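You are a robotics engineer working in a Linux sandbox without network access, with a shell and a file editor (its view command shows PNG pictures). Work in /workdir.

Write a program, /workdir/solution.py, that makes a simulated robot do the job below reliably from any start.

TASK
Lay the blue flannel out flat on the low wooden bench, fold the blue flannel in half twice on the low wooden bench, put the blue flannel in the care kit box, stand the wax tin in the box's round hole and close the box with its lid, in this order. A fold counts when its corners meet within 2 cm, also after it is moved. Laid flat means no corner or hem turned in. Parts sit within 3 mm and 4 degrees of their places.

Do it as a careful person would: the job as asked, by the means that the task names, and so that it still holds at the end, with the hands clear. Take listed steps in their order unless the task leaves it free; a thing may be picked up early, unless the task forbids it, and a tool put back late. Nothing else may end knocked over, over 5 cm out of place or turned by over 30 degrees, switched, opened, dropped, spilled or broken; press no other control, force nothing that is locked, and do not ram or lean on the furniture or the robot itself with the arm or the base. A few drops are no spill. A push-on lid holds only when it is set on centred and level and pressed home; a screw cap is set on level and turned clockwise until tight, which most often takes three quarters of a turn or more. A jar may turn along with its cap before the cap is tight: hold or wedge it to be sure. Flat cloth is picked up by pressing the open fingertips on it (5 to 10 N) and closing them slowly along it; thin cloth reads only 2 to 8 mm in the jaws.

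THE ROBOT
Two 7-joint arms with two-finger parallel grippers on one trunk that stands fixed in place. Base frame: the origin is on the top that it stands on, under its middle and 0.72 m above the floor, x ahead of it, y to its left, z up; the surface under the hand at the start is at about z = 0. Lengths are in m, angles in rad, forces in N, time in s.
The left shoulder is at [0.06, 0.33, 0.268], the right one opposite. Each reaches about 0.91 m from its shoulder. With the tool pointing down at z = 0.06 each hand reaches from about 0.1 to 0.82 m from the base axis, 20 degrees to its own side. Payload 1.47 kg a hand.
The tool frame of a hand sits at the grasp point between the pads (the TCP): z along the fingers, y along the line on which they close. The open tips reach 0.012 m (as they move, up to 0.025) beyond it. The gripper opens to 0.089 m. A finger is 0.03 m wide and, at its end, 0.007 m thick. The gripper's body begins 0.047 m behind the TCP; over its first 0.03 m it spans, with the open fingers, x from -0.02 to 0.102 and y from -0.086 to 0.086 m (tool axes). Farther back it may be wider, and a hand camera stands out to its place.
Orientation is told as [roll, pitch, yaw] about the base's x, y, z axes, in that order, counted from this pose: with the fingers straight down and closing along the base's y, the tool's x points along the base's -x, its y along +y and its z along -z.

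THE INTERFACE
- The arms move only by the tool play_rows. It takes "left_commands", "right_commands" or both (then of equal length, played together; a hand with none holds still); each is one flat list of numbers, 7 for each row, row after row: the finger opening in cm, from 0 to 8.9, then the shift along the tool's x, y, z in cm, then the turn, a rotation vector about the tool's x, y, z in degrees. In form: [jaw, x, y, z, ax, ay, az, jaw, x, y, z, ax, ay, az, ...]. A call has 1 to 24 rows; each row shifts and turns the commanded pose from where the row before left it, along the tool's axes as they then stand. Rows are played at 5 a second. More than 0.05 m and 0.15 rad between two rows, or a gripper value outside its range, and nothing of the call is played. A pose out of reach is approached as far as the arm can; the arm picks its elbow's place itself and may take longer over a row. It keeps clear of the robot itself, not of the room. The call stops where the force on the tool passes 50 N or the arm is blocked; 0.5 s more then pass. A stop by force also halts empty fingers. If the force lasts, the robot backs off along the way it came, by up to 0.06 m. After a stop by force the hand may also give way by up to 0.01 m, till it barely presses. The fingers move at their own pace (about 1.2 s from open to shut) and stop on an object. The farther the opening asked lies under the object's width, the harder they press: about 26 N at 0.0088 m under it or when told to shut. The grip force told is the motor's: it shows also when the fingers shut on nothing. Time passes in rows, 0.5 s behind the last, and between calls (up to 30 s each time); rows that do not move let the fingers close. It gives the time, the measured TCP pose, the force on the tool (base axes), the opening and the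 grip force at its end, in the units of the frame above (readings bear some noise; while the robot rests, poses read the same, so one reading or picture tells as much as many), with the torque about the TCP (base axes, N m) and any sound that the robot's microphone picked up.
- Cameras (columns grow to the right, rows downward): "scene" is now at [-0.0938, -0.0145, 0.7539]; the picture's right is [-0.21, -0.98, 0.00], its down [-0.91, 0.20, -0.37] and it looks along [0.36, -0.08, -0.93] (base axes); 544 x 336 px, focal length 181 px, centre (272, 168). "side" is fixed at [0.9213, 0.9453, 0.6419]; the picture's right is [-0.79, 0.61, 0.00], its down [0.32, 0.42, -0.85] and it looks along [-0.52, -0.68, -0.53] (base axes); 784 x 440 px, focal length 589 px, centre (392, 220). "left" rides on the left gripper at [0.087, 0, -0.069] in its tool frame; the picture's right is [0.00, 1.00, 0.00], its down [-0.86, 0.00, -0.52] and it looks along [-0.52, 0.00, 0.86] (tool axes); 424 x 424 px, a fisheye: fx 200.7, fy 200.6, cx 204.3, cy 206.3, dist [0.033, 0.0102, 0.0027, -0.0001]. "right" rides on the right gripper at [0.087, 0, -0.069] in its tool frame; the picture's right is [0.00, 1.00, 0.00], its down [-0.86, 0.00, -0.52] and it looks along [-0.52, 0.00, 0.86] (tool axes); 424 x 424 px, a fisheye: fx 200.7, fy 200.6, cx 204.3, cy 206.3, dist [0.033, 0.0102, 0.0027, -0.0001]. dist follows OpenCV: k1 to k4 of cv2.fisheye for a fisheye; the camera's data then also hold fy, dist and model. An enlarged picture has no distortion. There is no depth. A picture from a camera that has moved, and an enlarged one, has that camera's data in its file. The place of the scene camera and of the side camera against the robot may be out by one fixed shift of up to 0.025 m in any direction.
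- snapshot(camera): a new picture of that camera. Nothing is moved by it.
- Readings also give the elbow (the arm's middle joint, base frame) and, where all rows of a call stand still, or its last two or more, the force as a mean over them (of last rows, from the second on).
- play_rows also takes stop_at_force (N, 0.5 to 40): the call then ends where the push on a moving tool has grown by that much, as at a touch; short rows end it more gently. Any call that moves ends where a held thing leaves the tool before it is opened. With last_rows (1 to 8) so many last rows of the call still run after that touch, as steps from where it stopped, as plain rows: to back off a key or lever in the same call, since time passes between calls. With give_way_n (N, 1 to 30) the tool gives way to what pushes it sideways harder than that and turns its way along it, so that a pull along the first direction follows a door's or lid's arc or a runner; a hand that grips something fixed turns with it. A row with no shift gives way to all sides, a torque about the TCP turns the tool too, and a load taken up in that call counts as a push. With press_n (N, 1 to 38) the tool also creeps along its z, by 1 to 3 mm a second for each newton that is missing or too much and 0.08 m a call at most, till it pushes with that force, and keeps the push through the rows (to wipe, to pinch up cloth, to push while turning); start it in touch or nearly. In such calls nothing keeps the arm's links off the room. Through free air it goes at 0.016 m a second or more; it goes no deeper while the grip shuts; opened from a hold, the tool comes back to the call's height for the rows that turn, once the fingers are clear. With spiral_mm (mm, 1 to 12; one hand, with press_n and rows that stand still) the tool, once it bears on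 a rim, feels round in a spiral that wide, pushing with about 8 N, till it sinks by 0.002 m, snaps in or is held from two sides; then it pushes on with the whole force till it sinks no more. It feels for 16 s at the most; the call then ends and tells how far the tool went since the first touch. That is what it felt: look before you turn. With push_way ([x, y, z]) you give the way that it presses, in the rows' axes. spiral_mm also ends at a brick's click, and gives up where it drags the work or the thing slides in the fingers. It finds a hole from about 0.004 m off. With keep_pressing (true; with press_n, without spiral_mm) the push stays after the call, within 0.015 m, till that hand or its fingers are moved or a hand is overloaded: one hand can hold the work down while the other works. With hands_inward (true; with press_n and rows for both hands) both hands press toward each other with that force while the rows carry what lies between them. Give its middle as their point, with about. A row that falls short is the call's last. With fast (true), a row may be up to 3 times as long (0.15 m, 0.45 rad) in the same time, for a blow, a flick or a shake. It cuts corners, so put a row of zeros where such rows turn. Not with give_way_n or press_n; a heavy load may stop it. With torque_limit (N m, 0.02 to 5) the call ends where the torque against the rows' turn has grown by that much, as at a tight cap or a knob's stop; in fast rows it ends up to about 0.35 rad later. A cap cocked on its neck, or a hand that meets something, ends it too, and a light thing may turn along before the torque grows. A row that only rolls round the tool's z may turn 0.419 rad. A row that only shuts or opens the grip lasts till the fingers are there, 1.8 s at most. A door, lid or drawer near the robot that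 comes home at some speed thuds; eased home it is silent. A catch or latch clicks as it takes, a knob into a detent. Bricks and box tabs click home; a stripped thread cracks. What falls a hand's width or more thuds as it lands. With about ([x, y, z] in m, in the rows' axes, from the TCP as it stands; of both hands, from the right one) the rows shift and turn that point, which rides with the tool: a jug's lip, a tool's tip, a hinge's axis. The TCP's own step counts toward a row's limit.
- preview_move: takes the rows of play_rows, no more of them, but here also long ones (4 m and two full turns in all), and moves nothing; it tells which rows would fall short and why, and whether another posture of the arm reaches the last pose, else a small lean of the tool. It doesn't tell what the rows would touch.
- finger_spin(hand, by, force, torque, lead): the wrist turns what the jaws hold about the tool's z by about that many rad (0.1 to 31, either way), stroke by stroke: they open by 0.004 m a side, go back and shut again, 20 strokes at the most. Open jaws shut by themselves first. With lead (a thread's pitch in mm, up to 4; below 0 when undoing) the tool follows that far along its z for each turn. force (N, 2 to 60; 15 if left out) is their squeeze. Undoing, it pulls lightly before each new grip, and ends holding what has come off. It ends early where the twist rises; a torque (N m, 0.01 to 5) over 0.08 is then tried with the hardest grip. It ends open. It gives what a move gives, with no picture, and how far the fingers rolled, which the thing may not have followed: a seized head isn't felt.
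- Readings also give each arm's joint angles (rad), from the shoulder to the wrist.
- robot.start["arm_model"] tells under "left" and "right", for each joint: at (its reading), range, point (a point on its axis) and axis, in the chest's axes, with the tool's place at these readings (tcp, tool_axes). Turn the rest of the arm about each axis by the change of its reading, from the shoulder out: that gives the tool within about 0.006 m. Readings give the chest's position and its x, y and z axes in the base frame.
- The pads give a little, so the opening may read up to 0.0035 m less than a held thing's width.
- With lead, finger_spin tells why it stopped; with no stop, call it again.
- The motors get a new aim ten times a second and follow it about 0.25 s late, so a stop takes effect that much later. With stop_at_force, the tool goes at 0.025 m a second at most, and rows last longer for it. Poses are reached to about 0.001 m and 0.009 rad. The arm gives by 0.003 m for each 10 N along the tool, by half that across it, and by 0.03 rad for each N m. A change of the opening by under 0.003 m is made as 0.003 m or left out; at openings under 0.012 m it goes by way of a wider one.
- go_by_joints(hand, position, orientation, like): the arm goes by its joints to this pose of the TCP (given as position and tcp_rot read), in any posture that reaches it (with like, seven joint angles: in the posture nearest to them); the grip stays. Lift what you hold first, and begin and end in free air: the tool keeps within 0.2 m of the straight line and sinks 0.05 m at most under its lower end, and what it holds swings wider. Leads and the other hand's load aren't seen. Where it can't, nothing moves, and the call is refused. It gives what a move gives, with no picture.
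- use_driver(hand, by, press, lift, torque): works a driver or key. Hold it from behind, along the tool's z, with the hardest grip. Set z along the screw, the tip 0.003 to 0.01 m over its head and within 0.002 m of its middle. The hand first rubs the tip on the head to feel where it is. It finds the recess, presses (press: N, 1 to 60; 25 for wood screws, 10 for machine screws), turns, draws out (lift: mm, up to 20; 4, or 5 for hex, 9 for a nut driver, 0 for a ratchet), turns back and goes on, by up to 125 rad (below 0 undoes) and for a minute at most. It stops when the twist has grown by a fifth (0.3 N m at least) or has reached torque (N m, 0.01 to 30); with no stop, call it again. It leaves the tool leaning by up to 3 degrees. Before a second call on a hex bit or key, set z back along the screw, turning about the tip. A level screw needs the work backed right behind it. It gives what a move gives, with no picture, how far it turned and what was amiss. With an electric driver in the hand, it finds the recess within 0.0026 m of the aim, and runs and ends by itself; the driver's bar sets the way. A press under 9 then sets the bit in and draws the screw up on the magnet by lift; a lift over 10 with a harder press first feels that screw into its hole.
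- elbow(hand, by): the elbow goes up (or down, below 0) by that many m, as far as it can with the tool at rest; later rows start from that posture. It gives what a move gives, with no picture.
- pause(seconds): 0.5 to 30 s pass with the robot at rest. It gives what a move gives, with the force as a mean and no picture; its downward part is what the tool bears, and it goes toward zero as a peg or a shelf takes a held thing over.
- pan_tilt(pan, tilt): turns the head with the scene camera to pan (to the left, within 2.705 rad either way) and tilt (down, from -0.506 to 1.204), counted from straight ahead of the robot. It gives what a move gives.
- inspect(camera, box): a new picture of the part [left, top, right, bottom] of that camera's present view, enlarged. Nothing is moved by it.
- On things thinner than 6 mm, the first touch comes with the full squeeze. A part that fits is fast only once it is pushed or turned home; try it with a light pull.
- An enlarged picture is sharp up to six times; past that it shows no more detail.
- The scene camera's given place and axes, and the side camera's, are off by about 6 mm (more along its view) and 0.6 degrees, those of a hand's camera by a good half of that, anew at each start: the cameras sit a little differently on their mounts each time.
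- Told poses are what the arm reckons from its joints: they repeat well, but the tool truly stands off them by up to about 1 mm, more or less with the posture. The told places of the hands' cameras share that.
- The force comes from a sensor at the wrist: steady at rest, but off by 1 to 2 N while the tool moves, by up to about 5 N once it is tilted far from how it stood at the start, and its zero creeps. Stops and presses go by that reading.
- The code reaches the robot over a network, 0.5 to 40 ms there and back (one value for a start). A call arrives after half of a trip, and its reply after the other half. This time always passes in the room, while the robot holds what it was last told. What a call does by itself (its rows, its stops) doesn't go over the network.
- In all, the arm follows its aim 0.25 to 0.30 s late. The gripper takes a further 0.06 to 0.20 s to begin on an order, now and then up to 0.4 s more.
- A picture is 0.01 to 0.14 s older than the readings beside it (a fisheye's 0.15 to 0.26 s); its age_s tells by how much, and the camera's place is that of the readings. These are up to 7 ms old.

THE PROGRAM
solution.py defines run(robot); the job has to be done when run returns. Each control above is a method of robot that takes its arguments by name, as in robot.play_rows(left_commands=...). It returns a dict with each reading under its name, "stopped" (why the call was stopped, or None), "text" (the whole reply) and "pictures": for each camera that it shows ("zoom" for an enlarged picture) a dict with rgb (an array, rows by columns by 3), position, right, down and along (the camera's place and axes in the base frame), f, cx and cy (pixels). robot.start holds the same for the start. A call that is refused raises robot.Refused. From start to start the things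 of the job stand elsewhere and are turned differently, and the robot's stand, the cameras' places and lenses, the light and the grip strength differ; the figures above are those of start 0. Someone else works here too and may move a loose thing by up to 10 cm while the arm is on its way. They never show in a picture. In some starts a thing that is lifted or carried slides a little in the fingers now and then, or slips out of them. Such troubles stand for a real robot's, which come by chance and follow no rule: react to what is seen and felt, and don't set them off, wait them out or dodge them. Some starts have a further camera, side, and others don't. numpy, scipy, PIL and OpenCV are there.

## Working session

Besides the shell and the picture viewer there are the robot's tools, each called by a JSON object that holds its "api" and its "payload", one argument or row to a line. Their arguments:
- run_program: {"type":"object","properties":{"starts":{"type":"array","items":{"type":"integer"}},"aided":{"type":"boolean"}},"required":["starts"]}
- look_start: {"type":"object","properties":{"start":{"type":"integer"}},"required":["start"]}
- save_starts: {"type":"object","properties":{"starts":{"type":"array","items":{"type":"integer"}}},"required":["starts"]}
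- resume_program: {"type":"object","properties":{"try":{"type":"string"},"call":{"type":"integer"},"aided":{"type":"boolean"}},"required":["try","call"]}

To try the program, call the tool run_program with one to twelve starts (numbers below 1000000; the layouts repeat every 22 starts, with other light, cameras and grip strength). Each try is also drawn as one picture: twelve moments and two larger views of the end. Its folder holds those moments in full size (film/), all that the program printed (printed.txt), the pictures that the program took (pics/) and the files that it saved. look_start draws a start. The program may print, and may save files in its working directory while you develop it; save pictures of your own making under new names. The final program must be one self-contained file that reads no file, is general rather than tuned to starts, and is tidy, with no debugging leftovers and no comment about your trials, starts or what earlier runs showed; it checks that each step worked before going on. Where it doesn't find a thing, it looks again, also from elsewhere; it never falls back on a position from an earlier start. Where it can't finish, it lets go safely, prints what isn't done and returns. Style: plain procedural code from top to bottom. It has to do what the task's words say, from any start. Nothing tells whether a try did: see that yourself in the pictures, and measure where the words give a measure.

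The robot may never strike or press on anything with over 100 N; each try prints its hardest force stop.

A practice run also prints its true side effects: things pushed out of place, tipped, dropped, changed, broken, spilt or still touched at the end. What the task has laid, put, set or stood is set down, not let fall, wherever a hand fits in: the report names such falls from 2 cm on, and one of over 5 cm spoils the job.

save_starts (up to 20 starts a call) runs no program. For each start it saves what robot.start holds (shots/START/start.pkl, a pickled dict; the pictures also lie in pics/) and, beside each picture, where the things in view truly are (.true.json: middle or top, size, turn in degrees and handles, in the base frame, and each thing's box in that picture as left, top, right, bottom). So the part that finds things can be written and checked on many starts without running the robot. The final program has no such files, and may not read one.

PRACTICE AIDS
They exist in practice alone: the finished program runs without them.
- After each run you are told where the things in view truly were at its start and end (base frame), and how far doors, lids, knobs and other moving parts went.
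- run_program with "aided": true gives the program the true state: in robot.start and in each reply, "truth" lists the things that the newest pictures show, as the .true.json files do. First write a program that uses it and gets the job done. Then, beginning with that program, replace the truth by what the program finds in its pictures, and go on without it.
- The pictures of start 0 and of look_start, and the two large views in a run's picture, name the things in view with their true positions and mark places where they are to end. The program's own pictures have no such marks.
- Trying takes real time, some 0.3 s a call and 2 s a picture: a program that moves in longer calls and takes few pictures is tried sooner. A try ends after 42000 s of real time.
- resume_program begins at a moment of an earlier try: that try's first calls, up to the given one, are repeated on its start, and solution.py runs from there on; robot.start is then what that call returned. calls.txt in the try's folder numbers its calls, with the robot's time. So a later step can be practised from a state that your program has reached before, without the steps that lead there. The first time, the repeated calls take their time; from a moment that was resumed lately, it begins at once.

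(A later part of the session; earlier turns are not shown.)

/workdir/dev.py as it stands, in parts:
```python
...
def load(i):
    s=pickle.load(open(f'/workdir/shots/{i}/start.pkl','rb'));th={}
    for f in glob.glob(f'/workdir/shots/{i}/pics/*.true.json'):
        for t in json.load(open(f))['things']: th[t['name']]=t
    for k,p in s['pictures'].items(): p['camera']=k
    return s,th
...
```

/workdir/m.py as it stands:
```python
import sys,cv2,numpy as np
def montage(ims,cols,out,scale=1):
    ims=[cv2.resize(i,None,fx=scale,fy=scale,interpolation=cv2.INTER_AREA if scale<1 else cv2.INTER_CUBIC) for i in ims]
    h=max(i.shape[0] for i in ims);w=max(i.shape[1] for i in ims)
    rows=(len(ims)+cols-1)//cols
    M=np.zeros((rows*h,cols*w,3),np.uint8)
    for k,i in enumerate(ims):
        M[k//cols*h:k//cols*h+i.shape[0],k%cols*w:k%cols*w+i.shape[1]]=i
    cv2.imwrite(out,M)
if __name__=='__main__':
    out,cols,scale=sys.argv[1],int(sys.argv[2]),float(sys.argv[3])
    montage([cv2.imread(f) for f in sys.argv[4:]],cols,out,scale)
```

```bash
cd /workdir; cat src/motion.py src/plan.py
```

```text
# ---------------------------------------------------------------- moving
# A pose is [x, y, z, yaw, lean x, lean y, opening]: the place of the shut fingertips, the unwrapped turn about the
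# vertical, a lean as a level rotation vector, and the finger opening.

def call(name, **arguments):
    reply = getattr(ROBOT["robot"], name)(**arguments)
    ROBOT.update(reply)
    return reply


def heading(angle):
    return np.array([np.cos(angle), np.sin(angle)])


def angle_of(v):
    return np.arctan2(v[..., 1], v[..., 0])


def wrap(angle, period=2 * np.pi):
    return (angle + period / 2) % period - period / 2


def left_of(v):
    return np.stack([-v[..., 1], v[..., 0]], -1)


def pose(xy, z, yaw, jaw, toward=(0.0, 0.0)):
    """toward: the level direction that the wrist leans to, as long as the lean in rad."""
    return np.array([xy[0], xy[1], z, yaw, -toward[1], toward[0], jaw], float)


def tool_axes(p):
    return (Rot.from_rotvec([p[4], p[5], 0]) * Rot.from_euler("z", p[3])).as_matrix() @ FINGERS_DOWN


def measured(hand):
    axes = Rot.from_euler("xyz", ROBOT[hand + "_tcp_rot"]).as_matrix() @ FINGERS_DOWN
    tip = np.array(ROBOT[hand + "_position"]) + TIP * axes[:, 2]
    lean = np.cross([0, 0, 1.0], -axes[:, 2])
    lean = unit(lean) * np.arctan2(np.linalg.norm(lean), -axes[2, 2])
    upright = Rot.from_rotvec(-lean).as_matrix() @ axes @ FINGERS_DOWN
    wrist = ROBOT[hand + "_joint angles"][6] * (1 if hand == "left" else -1)
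    about = angle_of(tip[:2] - SHOULDER[hand]) - np.pi + wrist
    return np.r_[tip, about + wrap(angle_of(upright[:2, 0]) - about), lean[:2], JAW[hand]]


def changed(p, xy=None, z=None, yaw=None, jaw=None, toward=None):
    return pose(p[:2] if xy is None else xy, p[2] if z is None else z, p[3] if yaw is None else yaw,
                p[6] if jaw is None else jaw, (p[5], -p[4]) if toward is None else toward)


def play(tracks, **options):
    """Plays rows of poses, one list for each hand that moves."""
    rows = {}
    for hand, track in tracks.items():
        track = [measured(hand)] + list(track)
        axes = [tool_axes(p) for p in track]
        tcp = [p[:3] - TIP * a[:, 2] for p, a in zip(track, axes)]
        rows[hand] = [[np.clip(track[k + 1][6], 0, OPEN) * 100, *(axes[k].T @ (tcp[k + 1] - tcp[k]) * 100),
                       *Rot.from_matrix(axes[k].T @ axes[k + 1]).as_rotvec(degrees=True)] for k in range(len(track) - 1)]
    for first in range(0, len(rows[hand]), 24):
        part = {hand: np.round(r[first:first + 24], 4) for hand, r in rows.items()}
        reply = call("play_rows", **{hand + "_commands": r.ravel().tolist() for hand, r in part.items()}, **options)
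        JAW.update({hand: r[-1, 0] / 100 for hand, r in part.items()})
        if reply["stopped"]:
            log("stopped", reply["stopped"])
            return reply["stopped"]
    for hand, track in tracks.items():
        if np.linalg.norm((measured(hand) - track[-1])[:3]) > 0.012 and "press_n" not in options:
            log("fell short", hand, track[-1], reply["text"])
            return "the %s hand fell short" % hand
    return None


def move(paths, step=0.04, turn=0.13, jaw_step=1.0, rest=0, **options):
    """Moves one hand or both through the given poses in straight lines; tells why it was stopped, if it was."""
    paths = {hand: np.vstack([measured(hand), path]) for hand, path in paths.items()}
    tracks = {hand: [] for hand in paths}
    steps = np.broadcast_to(step, len(next(iter(paths.values()))) - 1)
    for k, length in enumerate(steps):
        count = 1
        for path in paths.values():
            d = path[k + 1] - path[k]
            count = max(count, np.linalg.norm(d[:3]) / length, np.linalg.norm(d[3:6]) / turn, abs(d[6]) / jaw_step)
        count = int(np.ceil(count - 1e-6))
        for hand, path in paths.items():
            tracks[hand] += list(np.linspace(path[k], path[k + 1], count + 1)[1:])
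    return play({hand: track + track[-1:] * rest for hand, track in tracks.items()}, **options)


def segment_gap(a, b, c, d):
    """Distance between the segments ab and cd; below zero where they cross."""
    def to_segment(p, s, t):
        along = np.clip(((p - s) * (t - s)).sum(-1) / (((t - s) ** 2).sum(-1) + 1e-12), 0, 1)
        return np.linalg.norm(p - s - along[..., None] * (t - s), axis=-1)
    gap = np.minimum(np.minimum(to_segment(a, c, d), to_segment(b, c, d)), np.minimum(to_segment(c, a, b), to_segment(d, a, b)))
    crossing = (cross(b - a, c - a) * cross(b - a, d - a) < 0) & (cross(d - c, a - c) * cross(d - c, b - c) < 0)
    return np.where(crossing, -gap, gap)


def reach_room(hand, xy):
    """How far inside its upright working range a hand is at this place."""
    other = SHOULDER["right" if hand == "left" else "left"]
    out = np.linalg.norm(xy - SHOULDER[hand], axis=-1)
    return np.minimum(np.minimum(0.71 - out, out - 0.22), np.minimum(np.linalg.norm(xy - other, axis=-1), np.linalg.norm(xy, axis=-1)) - 0.16)


def pair_room(left, right):
    apart = segment_gap(SHOULDER["left"], left, SHOULDER["right"], right) - 0.10
    return np.minimum(np.minimum(reach_room("left", left), reach_room("right", right)), apart)


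def hand_balls(hand, p):
    """Balls that enclose a hand and its forearm: centres and radii."""
    linkage = 0.025 + p[6] / 2
    local = np.array([[0, 0, -0.015, 0.02], [0, linkage, -0.06, 0.02], [0, -linkage, -0.06, 0.02], [0, 0.02, -0.1, 0.04],
                      [0, -0.02, -0.1, 0.04], [0, 0.02, -0.14, 0.04], [0, -0.02, -0.14, 0.04], [0, 0, -0.2, 0.047], [0, 0, -0.26, 0.05],
                      [0.094, 0, -0.11, 0.025], [0.06, 0, -0.135, 0.015], [-0.036, 0, -0.125, 0.023]])
    centres = p[:3] + local[:, :3] @ tool_axes(p).T
    back = np.r_[SHOULDER[hand], 0.55] - centres[8]
    forearm = centres[8] + np.outer([0.076, 0.15, 0.22, 0.29], unit(back))
    return np.vstack([centres, forearm]), np.r_[local[:, 3], [0.058] * 4]


def hands_gap(left, right):
    (a, ra), (b, rb) = hand_balls("left", left), hand_balls("right", right)
    return (np.linalg.norm(a[:, None] - b[None], axis=-1) - ra[:, None] - rb[None]).min()


def way_gap(left, right):
    """The least gap between the hands along two paths that are followed together."""
    return min(hands_gap(a, b) for k in range(len(left) - 1)
               for a, b in zip(np.linspace(left[k], left[k + 1], 9), np.linspace(right[k], right[k + 1], 9)))


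def wrist_room(hand, path):
    """How far the wrist stays from the ends of its turn along a path."""
    path = np.atleast_2d(path)
    return (3.05 - np.abs(path[:, 3] - angle_of(path[:, :2] - SHOULDER[hand]) + np.pi)).min()


def leaned(hand, p):
    """The pose with the wrist leaned toward the shoulder as far as the reach asks."""
    out = p[:2] - SHOULDER[hand]
    short = np.linalg.norm(out) - (0.056 + np.sqrt(0.649**2 - (p[2] + 0.004) ** 2))
    return p if short <= 0 else changed(p, toward=-unit(out) * min(short / 0.24, 0.6))


def turned(path, by):
    return np.asarray(path) + [0, 0, 0, by, 0, 0, 0]


def best_turn(hand, path, period=np.pi):
    """The path with the hand turned by whole periods so that the wrist has room and least to turn."""
    now = measured(hand)[3]
    choices = [turned(path, k * period) for k in range(-8, 9)]
    return min(choices, key=lambda c: abs(np.atleast_2d(c)[0, 3] - now) - 30 * min(wrist_room(hand, c) - 0.4, 0))


def best_turns(paths):
    """As best_turn for two hands, which also have to keep clear of each other; None where they can't."""
    choices = {hand: [c for c in (turned(paths[hand], k * np.pi) for k in range(-5, 6)) if wrist_room(hand, c) > 0] for hand in HANDS}
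    best, least = None, np.inf
    for left, right in product(choices["left"], choices["right"]):
        gap = way_gap(left, right)
        cost = -300 * min(gap - 0.025, 0) + sum(abs(c[0, 3] - measured(hand)[3]) - 20 * min(wrist_room(hand, c) - 0.4, 0)
                                                for hand, c in zip(HANDS, (left, right)))
        if gap > 0.004 and cost < least:
            best, least = {"left": left, "right": right}, cost
    return best


def parked(hand, now):
    out = heading(0.1 if hand == "right" else 0.3)
    return pose(SHOULDER[hand] + 0.33 * out, 0.2, np.clip(now[3], -5.4, -0.5), now[6])


def travel(goals, rest=0):
    """Brings empty hands to new poses, well above the bench and clear of each other."""
    now = {hand: measured(hand) for hand in HANDS}
    goal = {hand: np.asarray(goals.get(hand, now[hand])) for hand in HANDS}
    aside = {hand: parked(hand, now[hand]) for hand in HANDS}
    ready = {hand: parked(hand, goal[hand]) for hand in HANDS}
    routes = [([goal["left"]], [goal["right"]])]
    if len(goals) == 1:
        routes += [tuple([aside[hand], ready[hand], goal[hand]] if hand in goals else [now[hand]] * 3 for hand in HANDS)]
    else:
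        routes += [([goal["left"], goal["left"]], [ready["right"], goal["right"]]),
                   ([now["left"], goal["left"], goal["left"]], [aside["right"], ready["right"], goal["right"]]),
                   ([aside["left"], ready["left"], goal["left"], goal["left"]], [aside["right"], ready["right"], ready["right"], goal["right"]])]
    ends = min(hands_gap(now["left"], now["right"]), hands_gap(goal["left"], goal["right"]))
    left, right = max(routes, key=lambda r: min(way_gap([now["left"]] + r[0], [now["right"]] + r[1]), 0.03, ends - 0.002))
    paths = {hand: path for hand, path in zip(HANDS, (left, right)) if np.abs(np.array(path) - now[hand]).max() > 1e-6}
    stopped = paths and move(paths, step=0.07, turn=0.35, rest=rest, fast=True)
    if stopped:
        raise Trouble("a hand was stopped on its way: " + stopped)


def straighten(limit=0.6):
    """Brings the elbow of an arm that has drifted sideways back over the line from the shoulder to the hand."""
    for hand, sign in zip(HANDS, (-1, 1)):
        joints = ROBOT[hand + "_joint angles"]
        if abs(joints[2]) > limit:
            travel({h: parked(h, measured(h)) for h in HANDS})
            p = measured(hand)
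            out = angle_of(p[:2] - SHOULDER[hand])
            like = [sign * out, -0.45, 0, 2.5, 0, 1.1, sign * (out - p[3] - np.pi)]
            call("go_by_joints", hand=hand, position=ROBOT[hand + "_position"], orientation=ROBOT[hand + "_tcp_rot"], like=like)
            log("straightened", hand, joints, like, ROBOT[hand + "_joint angles"], p, measured(hand))


def picture(camera, box=None):
    reply = call("snapshot", camera=camera) if box is None else call("inspect", camera=camera, box=[int(v) for v in box])
    pic = dict(reply["pictures"][camera if box is None else "zoom"], camera=camera)
    note_picture(pic)
    return pic


def look_pose(xy, height, yaw, ahead=None, aside=0.0, jaw=OPEN):
    """The pose that holds the hand's camera at this height with the place that far ahead of it and to its left."""
    ahead = 0.13 * height if ahead is None else ahead
    return pose(xy + (0.087 - ahead) * heading(yaw) - aside * left_of(heading(yaw)), height - 0.094, yaw, jaw)


def look_down(xy, height, yaw=None, **offsets):
    """A picture from the left hand above a place, with the right hand out of the way."""
    xy = np.asarray(xy, float)[:2]
    toward = angle_of(xy - SHOULDER["left"])
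    yaw = np.clip(measured("left")[3] if yaw is None else yaw, toward - 5.6, toward - 0.65)
    travel({"left": look_pose(xy, height, yaw, **offsets), "right": parked("right", measured("right"))}, rest=2)
    return picture("left")

# ---------------------------------------------------------------- where to work

def rectangle(centre, yaw, size):
    """Corners, counter-clockwise."""
    a, b = heading(yaw) * size[0] / 2, left_of(heading(yaw)) * size[1] / 2
    return np.asarray(centre)[:2] + np.array([a + b, b - a, -a - b, a - b])


def outside(shape, other):
    """How far the points of other lie beyond the best-parting edge of a convex, counter-clockwise shape."""
    edges = np.roll(shape, -1, -2) - shape
    edges = edges / np.linalg.norm(edges, axis=-1, keepdims=True)
    return cross(other[..., None, :, :] - shape[..., :, None, :], edges[..., :, None, :]).min(-1).max(-1)


def shapes_gap(a, b):
    return np.maximum(outside(a, b), outside(b, a))


def fold_plans(corners):
    """The ways to fold a square twice: (room, first, second); each fold gives from and to for the left and the right hand."""
    plans = []
    for shift, way in product(range(4), (1, -1)):
        a, b, c, d = (corners[..., (shift + way * k) % 4, :] for k in range(4))
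        first = ((a, d), (b, c))
        for open_side, back in product((0, 1), (0, 1)):
            ends = [(c, d), ((b + c) / 2, (a + d) / 2)]
            second = tuple(e[::-1] if back else e for e in (ends[open_side], ends[1 - open_side]))
            inset = [lambda p: p + 0.06 * ((a + c) / 2 - p)][0]
            room = np.min([pair_room(inset(fold[0][k]), inset(fold[1][k])) for fold in (first, second) for k in (0, 1)], 0)
            plans.append((np.minimum(room, reach_room("left", inset(second[open_side][1]))), first, second))
    return plans


def work_place(things, trailing):
    """Where to lay the flannel: its middle and the direction from the right hand to the left. trailing is +1 where the
    flannel is to lie to the left of that direction, else -1. The bench is known to reach as far as the things on it."""
    bases = [rectangle(SHOULDER[hand], 0, (0.13, 0.13)) for hand in HANDS] + [rectangle((0, 0), 0, (0.18, 0.12))]
    bench = cv2.convexHull(np.vstack(things + bases).astype(np.float32))[:, 0].astype(float)
    x, y, yaw = (g.ravel() for g in np.meshgrid(np.arange(0.24, 0.56, 0.01), np.arange(-0.3, 0.31, 0.01), np.radians(np.arange(0, 181, 7.5))))
    centre, across = np.stack([x, y], 1), heading(yaw).T * SIDE / 2
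    back = left_of(across)
    square = centre[:, None] + np.stack([across + back, back - across, -across - back, across - back], 1)
    swept = square.copy()
    swept[:, slice(0, 2) if trailing > 0 else slice(2, 4)] += (trailing * back * 0.03 / (SIDE / 2))[:, None]
    edges = np.roll(bench, -1, 0) - bench
    room = (cross(edges[:, None], swept[:, None] - bench[:, None]) / np.linalg.norm(edges, axis=1)[:, None]).min((1, 2)) + 0.02
    for thing in things + bases:
        room = np.minimum(room, shapes_gap(swept, thing))
    keep = np.argsort(-room)[:4000]
    centre, across, back, square, room, yaw = centre[keep], across[keep], trailing * back[keep], square[keep], room[keep], yaw[keep]
    arms = np.min([pair_room(centre + 0.9 * across + k * back, centre - 0.9 * across + k * back) for k in (1.2, -0.9)], 0)
    for hand, sign in zip(HANDS, (1, -1)):
        arms = np.minimum(arms, 0.645 - np.linalg.norm(centre + 0.9 * sign * across + 1.3 * back - SHOULDER[hand], axis=1))
    arms = np.minimum(arms, np.max([plan[0] for plan in fold_plans(square)], 0))
    best = (np.minimum(room, arms + 0.015) + 0.1 * np.minimum(arms, 0.05) + 0.1 * np.minimum(room, 0.05)).argmax()
    log("work place", centre[best], np.degrees(yaw[best]), "room", room[best], "arms", arms[best])
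    return centre[best], heading(yaw[best])
```

```bash
cd /workdir; cat src/clothact.py src/e5.py
```

```text
# ---------------------------------------------------------------- handling the flannel

def width(hand):
    return ROBOT[hand + "_grip_width"]


def pinch(grips, press=7, rows=4, pinned=None):
    """Presses the open fingertips on the cloth and shuts them along it; the hands stand above their places.
    pinned: where the fingers are to meet, if not in the middle. Tells which hands hold nothing."""
    stopped = move({hand: [changed(g, z=0.025), g] for hand, g in grips.items()}, step=[0.03, 0.009])
    if stopped:
        raise Trouble("could not reach the flannel: " + stopped)
    tracks = {}
    for hand, g in grips.items():
        show("before pinch", hand)
        tracks[hand] = [g] * 3 + list(np.linspace(g, changed(g, xy=pinned, jaw=0), rows + 1)[1:])
    play(tracks, press_n=press)
    for _ in range(3):
        if min(ROBOT[hand + "_grasp_force"] for hand in grips) < 15:
            call("pause", seconds=0.6)
    for hand in grips:
        show("pinched", hand)
    return [hand for hand in grips if width(hand) < 0.0008]


def let_go(hands, opening=0.035, way=(0.0, 0.0), lift=0.1):
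    """Opens the fingers and draws the hands up."""
    ends = {hand: changed(measured(hand), jaw=opening) for hand in hands}
    move(ends, rest=1)
    move({hand: [changed(p, xy=p[:2] + 0.5 * np.asarray(way), z=0.035), leaned(hand, changed(p, xy=p[:2] + way, z=lift, toward=(0, 0)))]
          for hand, p in ends.items()}, step=[0.015, 0.04])


def take_corner(hand, tip, yaw, tries, again):
    for k, (opening, inset) in enumerate(tries):
        if k or again:
            tip = again_tip(hand, tip)
        grip = pose(tip["point"] + inset * tip["inward"], 0.007, yaw + wrap(angle_of(tip["inward"]) - yaw, np.pi), opening)
        travel({hand: changed(grip, z=0.1)})
        if not pinch({hand: grip}, rows=V["rows"]):
            STAT.append("%s%d:%.1f" % (hand[0], k, width(hand) * 1000))
            return
        let_go([hand], opening)
    raise Trouble("the %s hand caught no corner" % hand)


def spread_plan(tips, first, things):
    left, right = (tips[hand]["point"] for hand in HANDS)
    across = unit(left - right)
    trailing = 1 if cross(across, tips["body"] - (left + right) / 2) > 0 else -1
    centre, along = work_place(things, trailing)
    back = trailing * left_of(along)
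    line = centre - back * (SIDE / 2 - 0.012)
    start = line + back * (SIDE - 0.012 + 0.04)
    paths = {}
    for hand, sign in zip(HANDS, (1, -1)):
        tip = tips[hand]
        point, yaw = tip["point"] + 0.015 * tip["inward"], angle_of(tip["inward"])
        end_yaw = yaw + wrap(angle_of(-sign * across) - yaw) + wrap(angle_of(along) - angle_of(across)) - sign * trailing * V["splay"]
        pull = max(V["pull"] - np.linalg.norm(left - right), 0) * sign * across * (hand == first)
        near = -sign * across * max(np.linalg.norm(left - right) - 0.25, 0) / 2
        taking = [pose(point, 0.007, yaw, 0.03), pose(point + pull, 0.06, yaw, 0), pose(point + pull, 0.06, yaw, 0)] if hand == first else \
                 [pose(point, 0.6, yaw, 0.04), pose(point, 0.1, yaw, 0.04), pose(point, 0.007, yaw, 0.04)]
        paths[hand] = taking + [pose(point + pull + near - 0.01 * sign * across, 0.12, yaw, 0), pose(start + sign * along * 0.105, SIDE + 0.015, end_yaw, 0),
                                pose(start + sign * along * 0.125, SIDE + 0.015, end_yaw, 0), pose(line + sign * along * 0.125, 0.01, end_yaw, 0)]
    return best_turns(paths), centre, along, back, start, line


def spread(tips, first, plan):
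    """Takes the flannel by two corners, pulls its edge straight and lays it out."""
    paths, centre, along, back, start, line = plan
    second = HANDS[first == "left"]
    log("gap", way_gap(paths["left"], paths["right"]), [wrist_room(h, paths[h]) for h in HANDS])
    travel({first: changed(paths[first][0], z=0.1), second: parked(second, paths[second][1])})
    take_corner(first, tips[first], paths[first][0][3], V["first"], False)
    move({first: [changed(measured(first), z=0.03), paths[first][1]]}, step=0.02)
    take_corner(second, tips[second], paths[second][1][3], V["second"], True)
    spy("heap pinch", np.r_[(measured("left")[:2] + measured("right")[:2]) / 2, 0.03], 0.2)
    ends = {hand: measured(hand) for hand in HANDS}
    mid = (ends["left"][:2] + ends["right"][:2]) / 2
    apart = np.linalg.norm(ends["left"][:2] - ends["right"][:2])
    stopped = move({hand: [changed(p, xy=mid + (p[:2] - mid) * min(apart - 0.02, 0.21) / apart, z=0.12), leaned(hand, paths[hand][4])] for hand, p in ends.items()}, step=[0.025, 0.04])
    if stopped:
        raise Trouble(stopped)
    show("up")
    pulls = []
    rest = (np.array(ROBOT["right_wrist_force"]) - ROBOT["left_wrist_force"])[:2] @ along / 2
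    for half in np.arange(0.114, 0.15, 0.004):
        stopped = move({hand: leaned(hand, changed(paths[hand][4], xy=start + sign * along * half)) for hand, sign in zip(HANDS, (1, -1))})
        pulls.append((np.array(ROBOT["right_wrist_force"]) - ROBOT["left_wrist_force"])[:2] @ along / 2)
        if stopped:
            raise Trouble(stopped)
        if pulls[-1] > 0.7:
            break
    log("span", 2 * half, rest, np.round(pulls, 2))
    STAT.append("span%.0f" % (2000 * half))
    half -= 0.002 * (pulls[-1] > 1.5)
    spy("taut", np.r_[start, 0.2], 0.32)
    for hand, sign in zip(HANDS, (1, -1)):
        top, side = paths[hand][4], sign * along * half
        paths[hand] = [leaned(hand, changed(top, xy=start + side, z=SIDE - 0.005)), changed(top, xy=line + back * 0.04 + side, z=0.02),
                       changed(top, xy=line + side, z=0.006)]
    stopped = move(paths, step=0.03)
    if stopped:
        raise Trouble(stopped)
    show("laid")
    spy("laid", np.r_[centre, 0.03], 0.25)
    if V["unpinch"]:
        play({hand: [measured(hand)] * 3 + list(np.linspace(measured(hand), changed(measured(hand), jaw=0.04), 4)[1:]) for hand in HANDS}, press_n=V["unpinch"])
    let_go(HANDS, 0.04, -0.01 * back)
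    spy("laid free", np.r_[centre, 0.03], 0.25)
    return centre


def smooth(corners, which, press, stroke):
    """Strokes two corners outward under the shut fingertips."""
    options = []
    for pair in (which, which[::-1]):
        paths = {}
        for hand, k in zip(HANDS, pair):
            out = unit(corners[k] - corners.mean(0))
            paths[hand] = [pose(corners[k] + s * out, 0.007, angle_of(out) + np.pi / 2, 0) for s in (-0.012, stroke - 0.012)]
        options.append((pair_room(corners[pair[0]], corners[pair[1]]), paths))
    paths = best_turns(max(options, key=lambda o: o[0])[1])
    travel({hand: changed(path[0], z=0.08) for hand, path in paths.items()})
    move({hand: [changed(path[0], z=0.025), path[0]] for hand, path in paths.items()}, step=[0.03, 0.009])
    play({hand: [path[0]] * 4 + list(np.linspace(path[0], path[1], 6)[1:]) for hand, path in paths.items()}, press_n=press)
    show("smoothed")
    move({hand: changed(measured(hand), z=0.1) for hand in HANDS})


def laying(grip, hang, shift, way, lean, drag=0.04, floor=0.0):
    """From a pinch up till the cloth hangs, and down again along way, to end shifted from the pinch."""
    end = grip[:2] + shift
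    top = end - way * (hang + drag)
    shut = changed(grip, jaw=0)
    return [changed(shut, z=0.03), changed(shut, xy=(grip[:2] + top) / 2, z=hang * 0.8), changed(shut, xy=top, z=hang + 0.008 + floor),
            changed(shut, xy=end - way * drag * 0.6, z=0.022 + floor, toward=lean * way), changed(shut, xy=end, z=0.009 + floor, toward=lean * way)]


def fold(points, way, opening, lean, shift, tag):
    """Pinches the flannel on the line of the fold, lifts it till both halves hang, and lays them down together."""
    hang = SIDE / 2 - opening / 2
    paths = {}
    for hand, point in points.items():
        grip = pose(point, 0.007, angle_of(way) + np.pi / 2, opening)
        paths[hand] = [grip] + laying(grip, hang, shift * way, way, lean)
    paths = best_turns(paths) if len(paths) == 2 else {hand: best_turn(hand, path) for hand, path in paths.items()}
    travel({hand: changed(paths[hand][0], z=0.1) if hand in paths else parked(hand, measured(hand)) for hand in HANDS})
    empty = pinch({hand: path[0] for hand, path in paths.items()}, rows=V["rows"])
    STAT.append(tag + str([round(width(hand) * 1000, 1) for hand in paths]))
    if empty:
        raise Trouble("empty pinch")
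    stopped = move({hand: path[1:4] for hand, path in paths.items()}, step=0.02, rest=2)
    show("hanging", *paths)
    spy(tag + " top", np.mean([path[3][:3] for path in paths.values()], 0) - [0, 0, 0.06], 0.2)
    stopped = stopped or move({hand: path[4:] for hand, path in paths.items()}, step=0.02)
    at = np.mean([path[-1][:3] for path in paths.values()], 0) - np.r_[0.07 * way, 0]
    spy(tag + " landed", at, 0.18)
    if stopped:
        raise Trouble(stopped)
    let_go(paths, 0.03, 0.015 * way)
    spy(tag + " free", at, 0.18)
    return at[:2]

V = {}
STAT = []
ORDER = XORDER

def survey(centre):
    pics = []
    y0 = angle_of(centre - SHOULDER["left"]) - 0.65
    TAG[0] = "survey"
    for k, (ahead, aside, height) in enumerate(((0.08, 0.07, 0.33), (0.05, -0.07, 0.28), (0.03, 0.07, 0.27), (0.09, -0.07, 0.33))):
        pics.append(look_down(centre, height, y0 - 0.9 * k, ahead=ahead, aside=aside))
    calibrate("left", pics, centre)
    return pics

def again_tip(hand, tip):
    TAG[0] = "again"
    yaw = measured(hand)[3]
    travel({hand: best_turn(hand, look_pose(tip["point"], 0.22, yaw, ahead=0.05, jaw=0.04), 2 * np.pi)}, rest=2)
    pic = picture(hand)
    c = np.array(truth("blue flannel")["own_corners"][tip["k"]])
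    view = cloth_view(pic, c, 0.15)
    found = tips_of(view) if view else []
    near = min(found, key=lambda t: np.linalg.norm(t["point"] - c[:2])) if found else None
    log("again", hand, c, near)
    return dict(tip, point=c[:2], inward=near["inward"] if near and np.linalg.norm(near["point"] - c[:2]) < 0.015 else tip["inward"])

def true_tips(pic, things, used):
    t = truth("blue flannel")
    view = cloth_view(pic, t["centre"])
    found = tips_of(view)
    tips = []
    for k in range(4):
        c = np.array(t["own_corners"][k])
        near = min(found, key=lambda tip: np.linalg.norm(tip["point"] - c[:2]))
        off = np.linalg.norm(near["point"] - c[:2])
        cost = off * 100 * (off > 0.006) + max(abs(near["angle"] - 88) - 10, 0) / 15 + near["creased"] * 10 + 0.3 * (k in used)
        tips.append({"k": k, "cost": cost, "point": c[:2], "inward": near["inward"] if off < 0.015 else unit(view["centre"] - c[:2])})
    log("costs", [round(t["cost"], 2) for t in tips])
    pairs = [(tips[k], tips[(k + d) % 4]) for k in range(4) for d in (1, -1)]
    pairs = [(2, 3)] if not used else [(a["k"], b["k"]) for a, b in sorted(pairs, key=lambda p: p[0]["cost"] + p[1]["cost"] - pair_room(p[0]["point"], p[1]["point"])) if pair_room(a["point"], b["point"]) > -0.03]
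    for a, b in pairs:
        pair = {"left": tips[a], "right": tips[b], "body": view["centre"]}
        first = "left" if not used or tips[a]["cost"] < tips[b]["cost"] else "right"
        plan = spread_plan(pair, first, things)
        if plan[0]:
            STAT.append("pair%d%d" % (a, b))
            return pair, first, plan
    raise Trouble("no pair")

def look(centre, height, tag):
    straighten()
    TAG[0] = tag
    pic = look_down(centre, height)
    view = cloth_view(pic, centre)
    c = corners_of(view)
    t = truth("blue flannel")
    oc = np.array(t["own_corners"])
    log(tag, "corners", c.round(4).tolist(), "sides", np.linalg.norm(c - np.roll(c, 1, 0), axis=1), "area", view["area"], view["whole"], "true", t["own_corners"], t["lies_open"], t["top_z"])
    d = np.sort(np.linalg.norm(oc[:, None] - oc[None], axis=-1)[np.triu_indices(4, 1)])
    STAT.append("%s%s o%.2f z%.0f\n" % (tag, (d * 1000).round().astype(int), t["lies_open"], t["top_z"] * 1000))
    return pic, view, c, d

def run(robot):
    ROBOT.update(robot.start, robot=robot)
    k = int(np.argmin(np.linalg.norm(np.array(ORDER) - robot.start["left_position"], axis=1)))
    V.update(pull=(0.24, 0.265)[k % 2], splay=0.78, rows=(4, 2)[k // 2 % 2], unpinch=(0, 3)[k // 6], first=[(0.03, 0.014), (0.04, 0.018), (0.05, 0.022)],
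             second=[[(0.04, 0.016), (0.035, 0.02), (0.05, 0.018)][k % 3], (0.05, 0.024), (0.06, 0.03)], lean=(0, 0.4)[k // 3 % 2], two=[(0, 0.05), (-0.02, 0.05), (0, 0.07)][k % 3],
             carry=["crease", "crease_in", "corner", "hem"][k % 4])
    log(k, V); print(k, V["pull"], V["rows"], V["unpinch"], V["second"][0], V["lean"], V["two"], V["carry"])
    try:
        inside = np.array(truth("care kit box inside")["top"][:2])
        lid = truth("maple box lid")
        things = [rectangle(inside + [-.0248, .0248], np.pi / 4, (.212, .282)), rectangle(lid["centre"], np.radians(lid["yaw"]), (.212, .282)), rectangle(truth("red wax tin")["centre"], 0, (.052, .052))]
        straighten(0.2)
        pics = survey(np.array(truth("blue flannel")["centre"][:2]))
        pic, used = pics[2], []
        for attempt in range(3):
            tips, first, plan = true_tips(pic, things, used)
            used = [tips[h]["k"] for h in HANDS]
            try:
                centre = spread(tips, first, plan)
            except Trouble as e:
                STAT.append(str(e)[:60])
                move({h: changed(measured(h), z=0.08) for h in HANDS})
                let_go(HANDS, 0.05)
                spy("lost", np.r_[plan[1], 0.03], 0.25)
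                centre = np.array(truth("blue flannel")["centre"][:2])
            pic, view, c, d = look(centre, 0.39, "flat")
            if d[0] > 0.25 and truth("blue flannel")["lies_open"] > 0.85:
                break
        else:
            raise Trouble("not flat")
        oc = np.array(truth("blue flannel")["own_corners"])[:, :2]
        smooth(c, [np.linalg.norm(c - oc[j], axis=1).argmin() for j in used], (3, 5)[k % 2], 0.025)
        pic, view, c, d = look(centre, 0.39, "smooth")
        mids = (c + np.roll(c, -1, 0)) / 2
        j = max(range(4), key=lambda j: pair_room(mids[j], mids[j - 2]))
        along = unit(mids[j] - mids[j - 2])
        way = left_of(along)
        at = fold({"left": mids[j] - 0.012 * along, "right": mids[j - 2] + 0.012 * along}, way, 0.045, V["lean"], 0.05, "f1")
        pic, view, c, d = look(at, 0.37, "fold1")
        mids = (c + np.roll(c, -1, 0)) / 2
        j = max(range(4), key=lambda j: (mids[j] - mids[j - 2]) @ way)
        across = unit(mids[j] - mids[j - 2])
        way2 = -left_of(across)
        points = {"left": c.mean(0) + V["two"][0] * across}
        at = fold(points, way2, V["two"][1], V["lean"], 0.05, "f2")
        pic, view, c, d = look(at, 0.25, "fold2")
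        mids = (c + np.roll(c, -1, 0)) / 2
        mid = c.mean(0)
        final = heading(-np.pi / 4)
        if V["carry"] == "corner":
            free = np.array(truth("blue flannel")["own_corners"])[:, :2].mean(0)
            point = c[np.linalg.norm(c - free, axis=1).argmin()]
            n, depth, held, final = unit(mid - point), 0.21, 0.028, heading(np.pi)
            grip = pose(point + n * held, 0.009, angle_of(n), 0.065)
        else:
            point = mids[((mids - mid) @ way2 * (-1 if V["carry"] == "hem" else 1)).argmax()]
            n, depth = unit(mid - point), 0.148
            outer = 0.004 if V["carry"] == "crease_in" else -0.006
            grip = pose(point + n * (outer + 0.025), 0.009, angle_of(n) + np.pi / 2, 0.05)
            held = outer + 0.05
        hang = depth - held
        end = inside + final * (depth / 2 - held) + heading(3 * np.pi / 4) * 0.005
        options = []
        for extra in (-1, 0, 1):
            yaw = grip[3] + wrap(angle_of(-final) - angle_of(n)) + 2 * np.pi * extra
            lay = laying(changed(grip, xy=end, yaw=yaw), hang, 0 * final, final, 0, 0.03, 0.008)[2:]
            shut = changed(grip, jaw=0)
            path = [grip, changed(shut, z=0.03), changed(shut, xy=grip[:2] + n * hang * 0.6, z=hang), changed(shut, xy=grip[:2] + n * hang * 0.6, z=hang + 0.075),
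                    changed(lay[0], z=hang + 0.075)] + lay
            path = best_turn("left", [leaned("left", p) for p in path])
            options.append((min(wrist_room("left", path), 0.3) * 30 - abs(yaw - grip[3]), extra, path))
        path = max(options)[2]
        log("carry path", path, wrist_room("left", path))
        travel({"left": changed(path[0], z=0.1)})
        pinch({"left": path[0]}, rows=V["rows"])
        STAT.append("carry %.1f" % (width("left") * 1000))
        move({"left": path[1:4]}, step=0.02)
        show("hanging", "left")
        spy("hanging", path[3][:3] - [0, 0, 0.07], 0.2)
        move({"left": path[4:6]}, step=0.03, turn=0.12, rest=2)
        show("over box", "left")
        spy("over box", path[5][:3] - [0, 0, 0.06], 0.22)
        move({"left": path[6:]}, step=0.02)
        show("in box", "left")
        spy("in box", np.r_[inside, 0.03], 0.18)
        let_go(["left"], 0.03, 0.0 * final, 0.12)
        spy("in box free", np.r_[inside, 0.03], 0.18)
        look(inside - [0.03, 0], 0.27, "boxed")
    except Trouble as e:
        STAT.append(str(e)[:100])
    except Exception:
        log(traceback.format_exc()); STAT.append(traceback.format_exc()[-120:])
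    print(*STAT, "real", round(time.time() - T0))
```

View /workdir/start0/pics/000_side.png

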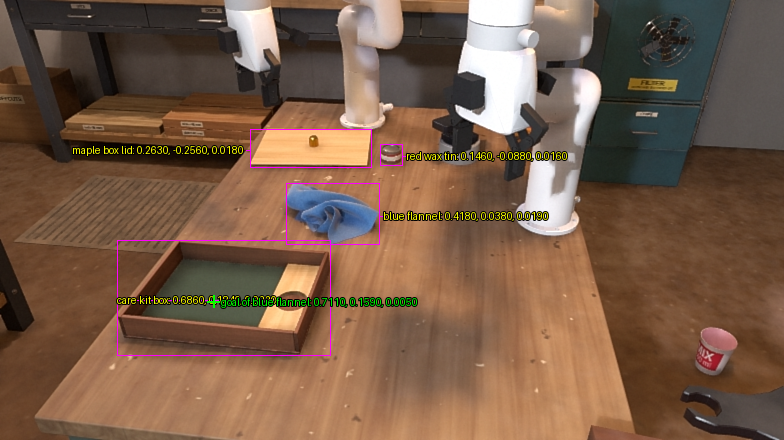

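```bash
cd /workdir; cat dev.py ov.py mock.py; cat /tmp/t12.py; ls runs; python3 -c "
import json;d=json.load(open('shots/0/pics/'+sorted(__import__('os').listdir('shots/0/pics'))[-1]));print(json.dumps(d)[:3000])"
```

```text
import glob,json,sys,pickle,os,time
from m import montage
for _f in ('head','vis','clothvis','motion','plan','rigid'):
    if os.path.exists(f'/workdir/src/{_f}.py'): exec(open(f'/workdir/src/{_f}.py').read())
np.set_printoptions(precision=4,suppress=True,linewidth=170)
def log(*a): print(*a)
def loadpic(f,camera=None):
    p=json.load(open(f.replace('.png','.json')))
    for k in('position','right','down','along'):p[k]=np.array(p[k])
    p['rgb']=cv2.imread(f)[...,::-1].copy()
    p['camera']=camera or f.split('_')[-1][:-4]
    return p
def load(i):
    s=pickle.load(open(f'/workdir/shots/{i}/start.pkl','rb'));th={}
    for f in glob.glob(f'/workdir/shots/{i}/pics/*.true.json'):
        for t in json.load(open(f))['things']: th[t['name']]=t
    for k,p in s['pictures'].items(): p['camera']=k
    return s,th
def events(d):
    ev=pickle.load(open(glob.glob(d+'/**/events.pkl',recursive=True)[0],'rb'))
    fs=[f for f in sorted(glob.glob(d+'/pics/*.png')) if not os.path.basename(f).startswith('000_')]
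    fs=fs[-len(ev):] if len(fs)>len(ev) and 'resum' in d else fs
    for e,f in zip(ev,fs): e['file']=f
    return ev
def evpic(e):
    MOUNT.update(e['mount']); return loadpic(e['file'],e['camera'])
def etruth(e,name):
    for t in e['truth'] or []:
        if t['name']==name: return t
def disp(im): return np.ascontiguousarray(np.clip(im,0,255).astype(np.uint8)[::-1,::-1,::-1])
def dpx(c,half,P,cell=0.001): return (int(round((c[1]+half-P[1])/cell-.5)),int(round((c[0]+half-P[0])/cell-.5)))
def label(im,t):
    im=np.ascontiguousarray(im); cv2.putText(im,t,(3,16),0,.55,(0,0,0),3); cv2.putText(im,t,(3,16),0,.55,(255,255,255),1); return im
# views of tagged pictures: ov.py out tagregex cols height rundirs...   (overhead views are square, zooms cropped to 4:3)
import re
exec(open('/workdir/dev.py').read())
out,rx,cols,H=sys.argv[1:5]; ims=[]; H=int(H)
half=float(os.environ.get('HALF',0.24))
for d in sys.argv[5:]:
    for e in events(d):
        if not re.search(rx,e['tag']): continue
        p=evpic(e)
        if e['camera'] in('left','right') and p.get('model')=='fisheye':
            t=etruth(e,'blue flannel'); c=t['centre'] if t else on_plane(p,np.array([p['cx'],p['cy']-90.]),0)
            cell=2*half/H
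            im,valid,_=top_view(p,c,half*4/3,0.002,cell); im=disp(im*1.15)
            if t:
                for k,q in enumerate(t['own_corners']): cv2.circle(im,dpx(c,half*4/3,q,cell),2,(0,0,255),-1); cv2.putText(im,str(k),dpx(c,half*4/3,q,cell),0,.5,(0,255,255),1)
            m=(im.shape[0]-H)//2; im=im[m:m+H]
        else:
            im=p['rgb'][...,::-1]; h,w=im.shape[:2]; m=max((w-h*4//3)//2,0); im=cv2.resize(im[:,m:w-m],(H*4//3,H),interpolation=cv2.INTER_AREA)
        ims.append(label(im,d.split('start')[-1]+' '+e['tag']+' %.0f'%e['clock']))
montage(ims,int(cols),out,1)
"""Kinematic stand-in for the robot: checks row limits and lets the code paths run (pictures are the start's)."""
import sys,pickle,numpy as np,glob,json,os
from scipy.spatial.transform import Rotation as Rot
R0=np.diag([-1.,1,-1])
class Mock:
    class Refused(Exception): pass
    def __init__(s,i):
        s.start=pickle.load(open(f'/workdir/shots/{i}/start.pkl','rb')); th={}
        for f in glob.glob(f'/workdir/shots/{i}/pics/*.true.json'):
            for t in json.load(open(f))['things']: th[t['name']]=t
        s.start['truth']=list(th.values()); s.r={k:v for k,v in s.start.items() if k!='pictures'}
    def play_rows(s,fast=False,**k):
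        for h in('left','right'):
            if h+'_commands' not in k: continue
            rows=np.array(k[h+'_commands']).reshape(-1,7); assert len(rows)<=24
            p=np.array(s.r[h+'_position']);R=Rot.from_euler('xyz',s.r[h+'_tcp_rot']).as_matrix()@R0
            q=list(s.r[h+'_joint angles']); sh=np.array([.06,.33 if h=='left' else -.33])
            for r in rows:
                m=3 if fast else 1
                assert np.linalg.norm(r[1:4])<=5*m and np.radians(np.linalg.norm(r[4:]))<=.15*m and 0<=r[0]<=8.9,r
                a0=np.arctan2(*(p[:2]-sh)[::-1]); p=p+R@r[1:4]/100;R=R@Rot.from_rotvec(r[4:],degrees=True).as_matrix()
                q[6]+=(-np.radians(r[6])-(np.arctan2(*(p[:2]-sh)[::-1])-a0))*(1 if h=='left' else -1)
            s.r[h+'_position']=list(p);s.r[h+'_tcp_rot']=list(Rot.from_matrix(R@R0).as_euler('xyz'));s.r[h+'_joint angles']=q
            s.r[h+'_grip_width']=max(rows[-1,0]/100,.002);s.r[h+'_grasp_force']=25
        s.r['clock']+=len(rows)*.2+.5
        return dict(s.r,pictures={})
    def go_by_joints(s,**k): return dict(s.r,pictures={})
    def pause(s,seconds): return dict(s.r,pictures={})
    def pan_tilt(s,**k): return dict(s.r,pictures={})
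    def snapshot(s,camera): return dict(s.r,pictures={camera:s.start['pictures']['right' if camera=='left' else camera]})
    def inspect(s,camera,box): return dict(s.r,pictures={'zoom':s.start['pictures'][camera]})
if __name__=='__main__':
    os.makedirs('/tmp/mock',exist_ok=True);os.chdir('/tmp/mock')
    for i in sys.argv[1:]:
        if os.path.exists('log.txt'): os.remove('log.txt')
        g={};exec(open('/workdir/solution.py').read(),g);m=Mock(int(i));g['run'](m);print(i,'clock',m.r['clock'])
import os,sys,numpy as np
sys.path.insert(0,'/workdir')
from mock import Mock
os.chdir('/tmp/mock')
for i in (0,1,2,3,4,5,7,8,10,11,12,13):
    g={};exec(open('/workdir/solution.py').read(),g);m=Mock(i)
    out=[]
    g['log']=lambda *a: out.append(a) if a[0] in('gap','work place','carry path') else None
    g['spy']=lambda *a:None
    def look(centre,height,tag):
        wp=[o for o in out if o[0]=='work place'][-1]; yaw=np.radians(wp[2])
        size={'flat':(.295,.295),'smooth':(.295,.295),'fold1':(.295,.148)}.get(tag,(.148,.148))
        c=g['rectangle'](centre,yaw,size); g['look_down'](centre,height)
        t=g['truth']('blue flannel'); t['lies_open']=1
        if tag=='flat': t['own_corners']=np.c_[np.roll(c,2,0),[0]*4].tolist()
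        return None,None,c,[.29]
    g['look']=look
    g['print']=lambda *a: out.append(('p',)+a)
    g['run'](m)
    w=out[1] if out[0][0]=='p' else out[0]
    print(i,w[1],'%.0f room %.3f arms %.3f'%(w[2],w[4],w[6]),[np.round(o[1:2]+tuple(o[2]),2).tolist() for o in out if o[0]=='gap'],[round(o[2],2) for o in out if o[0]=='carry path'],out[-1][-3])
003_start4
004_start1
004_start20
004_start6
004_start9
005_start2
006_start0
006_start1
006_start10
006_start11
006_start12
006_start13
006_start2
006_start3
006_start4
006_start5
006_start7
006_start8
007_start0
007_start1
007_start10
007_start11
007_start12
007_start13
007_start2
007_start3
007_start4
007_start5
007_start7
007_start8
{"time_s": 0.0, "things": [{"name": "blue flannel", "centre": [0.418, 0.038, 0.019], "corners": [[0.345, 0.133, 0.028], [0.415, -0.074, 0.008], [0.443, -0.068, 0.024], [0.465, 0.14, 0.003]], "top_z": 0.056, "own_corners": [[0.378, -0.034, 0.003], [0.475, 0.015, 0.002], [0.465, 0.14, 0.003], [0.331, 0.003, 0.003]], "lies_open": 0.28, "box": [286, 183, 379, 244]}, {"name": "low wooden bench", "top": [0.297, 0.099, 0.0], "size": [1.18, 0.78], "yaw": 45.0}, {"name": "care kit box inside", "top": [0.711, 0.159, 0.005], "size": [0.2, 0.2], "yaw": 45.0}, {"name": "red wax tin", "centre": [0.146, -0.088, 0.016], "size": [0.052, 0.052, 0.032], "yaw": 47.0, "tilt": 0, "foot_top_z": [0.0, 0.032], "box": [380, 144, 402, 165]}, {"name": "maple box lid", "centre": [0.263, -0.256, 0.018], "size": [0.212, 0.282, 0.036], "yaw": 51.0, "tilt": 0, "foot_top_z": [0.0, 0.036], "box": [250, 129, 371, 167]}, {"name": "care kit box", "centre": [0.686, 0.184, 0.022], "size": [0.212, 0.282, 0.044], "yaw": 45.0, "tilt": 0, "foot_top_z": [0.0, 0.044], "box": [117, 240, 330, 355]}]}
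```

```bash
cd /workdir; python3 ov.py v/a.png '^(flat|smooth)$' 6 240 runs/007_start{0,1,2,3,4,5,7,8,10,11,12,13} 2>&1 | tail -3; python3 -c "
from PIL import Image; print(Image.open('/workdir/v/a.png').size)"; for i in 0 1 2 3 4 5 7 8 10 11 12 13; do tail -n 12 runs/007_start$i/printed.txt | tr '\n' ' ' | cut -c1-600; echo; done
```

```text
(1920, 1200)
0 0.24 4 0 (0.04, 0.016) 0 (0, 0.05) crease pair23 l0:1.9 r0:2.6 span268 flat[214 260 288 289 341 395] o0.89 z28  pair21 r2:2.9 l0:2.6 span244 flat[277 284 285 296 397 410] o0.91 z19  smooth[287 291 296 297 411 417] o0.97 z15  f1[2.9, 2.9] fold1[ 61  65 294 296 300 304] o0.51 z12  f2[8.3] fold2[54 58 66 66 82 90] o0.25 z17  carry 7.0 boxed[28 39 39 40 66 68] o0.23 z41  real 2247 

1 0.265 4 0 (0.035, 0.02) 0 (-0.02, 0.05) crease_in pair23 l0:2.6 r0:1.6 span268 stopped in row 17 (right hand): the held thing left the tool flat[274 275 293 298 384 421] o0.91 z24  smooth[284 290 291 298 401 422] o0.97 z11  f1[3.2, 2.9] fold1[ 58  62 290 294 296 311] o0.51 z15  f2[10.9] fold2[31 35 46 60 64 87] o0.25 z27  carry 12.5 boxed[27 32 34 50 60 71] o0.24 z43  real 1150 

2 0.24 2 0 (0.05, 0.018) 0 (0, 0.07) corner pair23 l0:2.4 r0:2.8 span244 flat[265 274 289 294 382 410] o0.89 z24  smooth[267 291 293 297 398 413] o0.93 z16  f1[2.8, 2.8] fold1[ 30  67 291 292 294 301] o0.48 z17  f2[3.8] fold2[18 23 37 37 52 68] o0.25 z24  carry 3.8 boxed[ 20  59  75 211 248 258] o0.24 z61  real 1306 

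3 0.265 2 0 (0.04, 0.016) 0.4 (0, 0.05) hem pair23 l0:2.9 r0:1.6 span292 flat[  3  84  85 284 286 329] o0.40 z41  pair10 could not reach the flannel: stopped in row 4 (left hand): t flat[  3  84  85 284 286 329] o0.40 z41  pair30 l0:30.7 r0:4.0 span292 flat[ 21 102 112 143 245 256] o0.26 z55  not flat real 1079 

4 0.24 4 0 (0.035, 0.02) 0.4 (-0.02, 0.05) crease pair23 l0:2.3 r1:2.9 span260 flat[281 290 292 293 403 414] o0.97 z13  smooth[289 294 295 296 410 420] o1.00 z7  f1[2.9, 2.9] fold1[ 56  60 291 294 298 306] o0.51 z11  f2[4.3] fold2[54 56 62 62 63 99] o0.25 z35  carry 6.7 boxed[15 16 25 36 48 54] o0.23 z37  real 1668 

5 0.265 4 0 (0.05, 0.018) 0.4 (0, 0.07) crease_in pair23 l0:1.9 r0:2.9 span260 flat[276 288 289 294 395 417] o0.95 z14  smooth[289 290 293 296 404 422] o0.98 z9  f1[2.9, 2.9] stopped in row 11 (left hand): the arm was blocked (arm near the other arm); the commanded pose is n real 738 

6 0.24 2 3 (0.04, 0.016) 0 (0, 0.05) corner pair23 l0:2.0 r0:2.6 span276 flat[225 287 291 292 364 408] o0.87 z30  pair10 l1:3.3 r0:3.3 span252 flat[248 281 281 283 367 404] o0.95 z19  pair21 l0:2.6 r0:3.3 span260 flat[225 279 287 294 375 389] o0.88 z27  not flat real 1549 

7 0.265 2 3 (0.035, 0.02) 0 (-0.02, 0.05) hem pair23 l0:2.7 r0:0.8 span292 flat[ 41 133 146 222 248 288] o0.34 z43  pair30 l0:33.5 r0:2.0 span292 flat[ 75  77  80 114 117 154] o0.27 z44  pair30 l0:2.4 could not reach the flannel: the right hand fell short flat[ 82  90 107 121 136 188] o0.28 z38  not flat real 1185 

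8 0.24 4 3 (0.05, 0.018) 0 (0, 0.07) crease pair23 l0:2.7 r0:2.7 span252 flat[233 275 280 285 372 386] o0.82 z32  pair10 r0:2.4 l0:2.7 span260 flat[288 289 289 291 406 411] o0.97 z9  smooth[290 296 296 297 415 419] o1.00 z9  f1[2.7, 2.7] fold1[ 31  34 296 297 298 299] o0.51 z10  f2[3.2] fold2[33 38 45 57 60 60] o0.26 z24  carry 4.8 boxed[21 44 45 52 57 63] o0.25 z40  real 2182 

9 0.265 4 3 (0.04, 0.016) 0.4 (0, 0.05) crease_in pair23 l0:2.5 r0:2.0 span268 flat[286 288 291 291 399 418] o0.98 z15  smooth[288 292 294 299 407 422] o1.00 z11  f1[2.5, 2.7] a hand was stopped on its way: the left hand fell short real 820 

10 0.24 2 3 (0.035, 0.02) 0.4 (-0.02, 0.05) corner pair23 l0:2.3 r0:2.0 span276 flat[283 288 290 292 397 418] o0.96 z10  smooth[285 293 296 297 405 422] o0.98 z8  f1[2.9, 2.9] fold1[ 31  31 287 291 298 304] o0.51 z11  f2[4.9] fold2[22 26 27 29 33 40] o0.25 z21  carry 6.8 boxed[17 19 26 30 45 54] o0.19 z43  real 1306 

11 0.265 2 3 (0.05, 0.018) 0.4 (0, 0.07) hem pair23 l0:1.2 r0:2.9 span284 flat[276 284 288 293 396 410] o0.96 z16  smooth[287 292 295 298 407 422] o0.99 z7  f1[2.9, 2.9] fold1[ 55  60 292 294 299 308] o0.51 z10  f2[4.0] fold2[28 38 43 47 57 70] o0.24 z29  carry 7.5 boxed[ 35  55 194 216 228 245] o0.28 z66  real 1248 
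```

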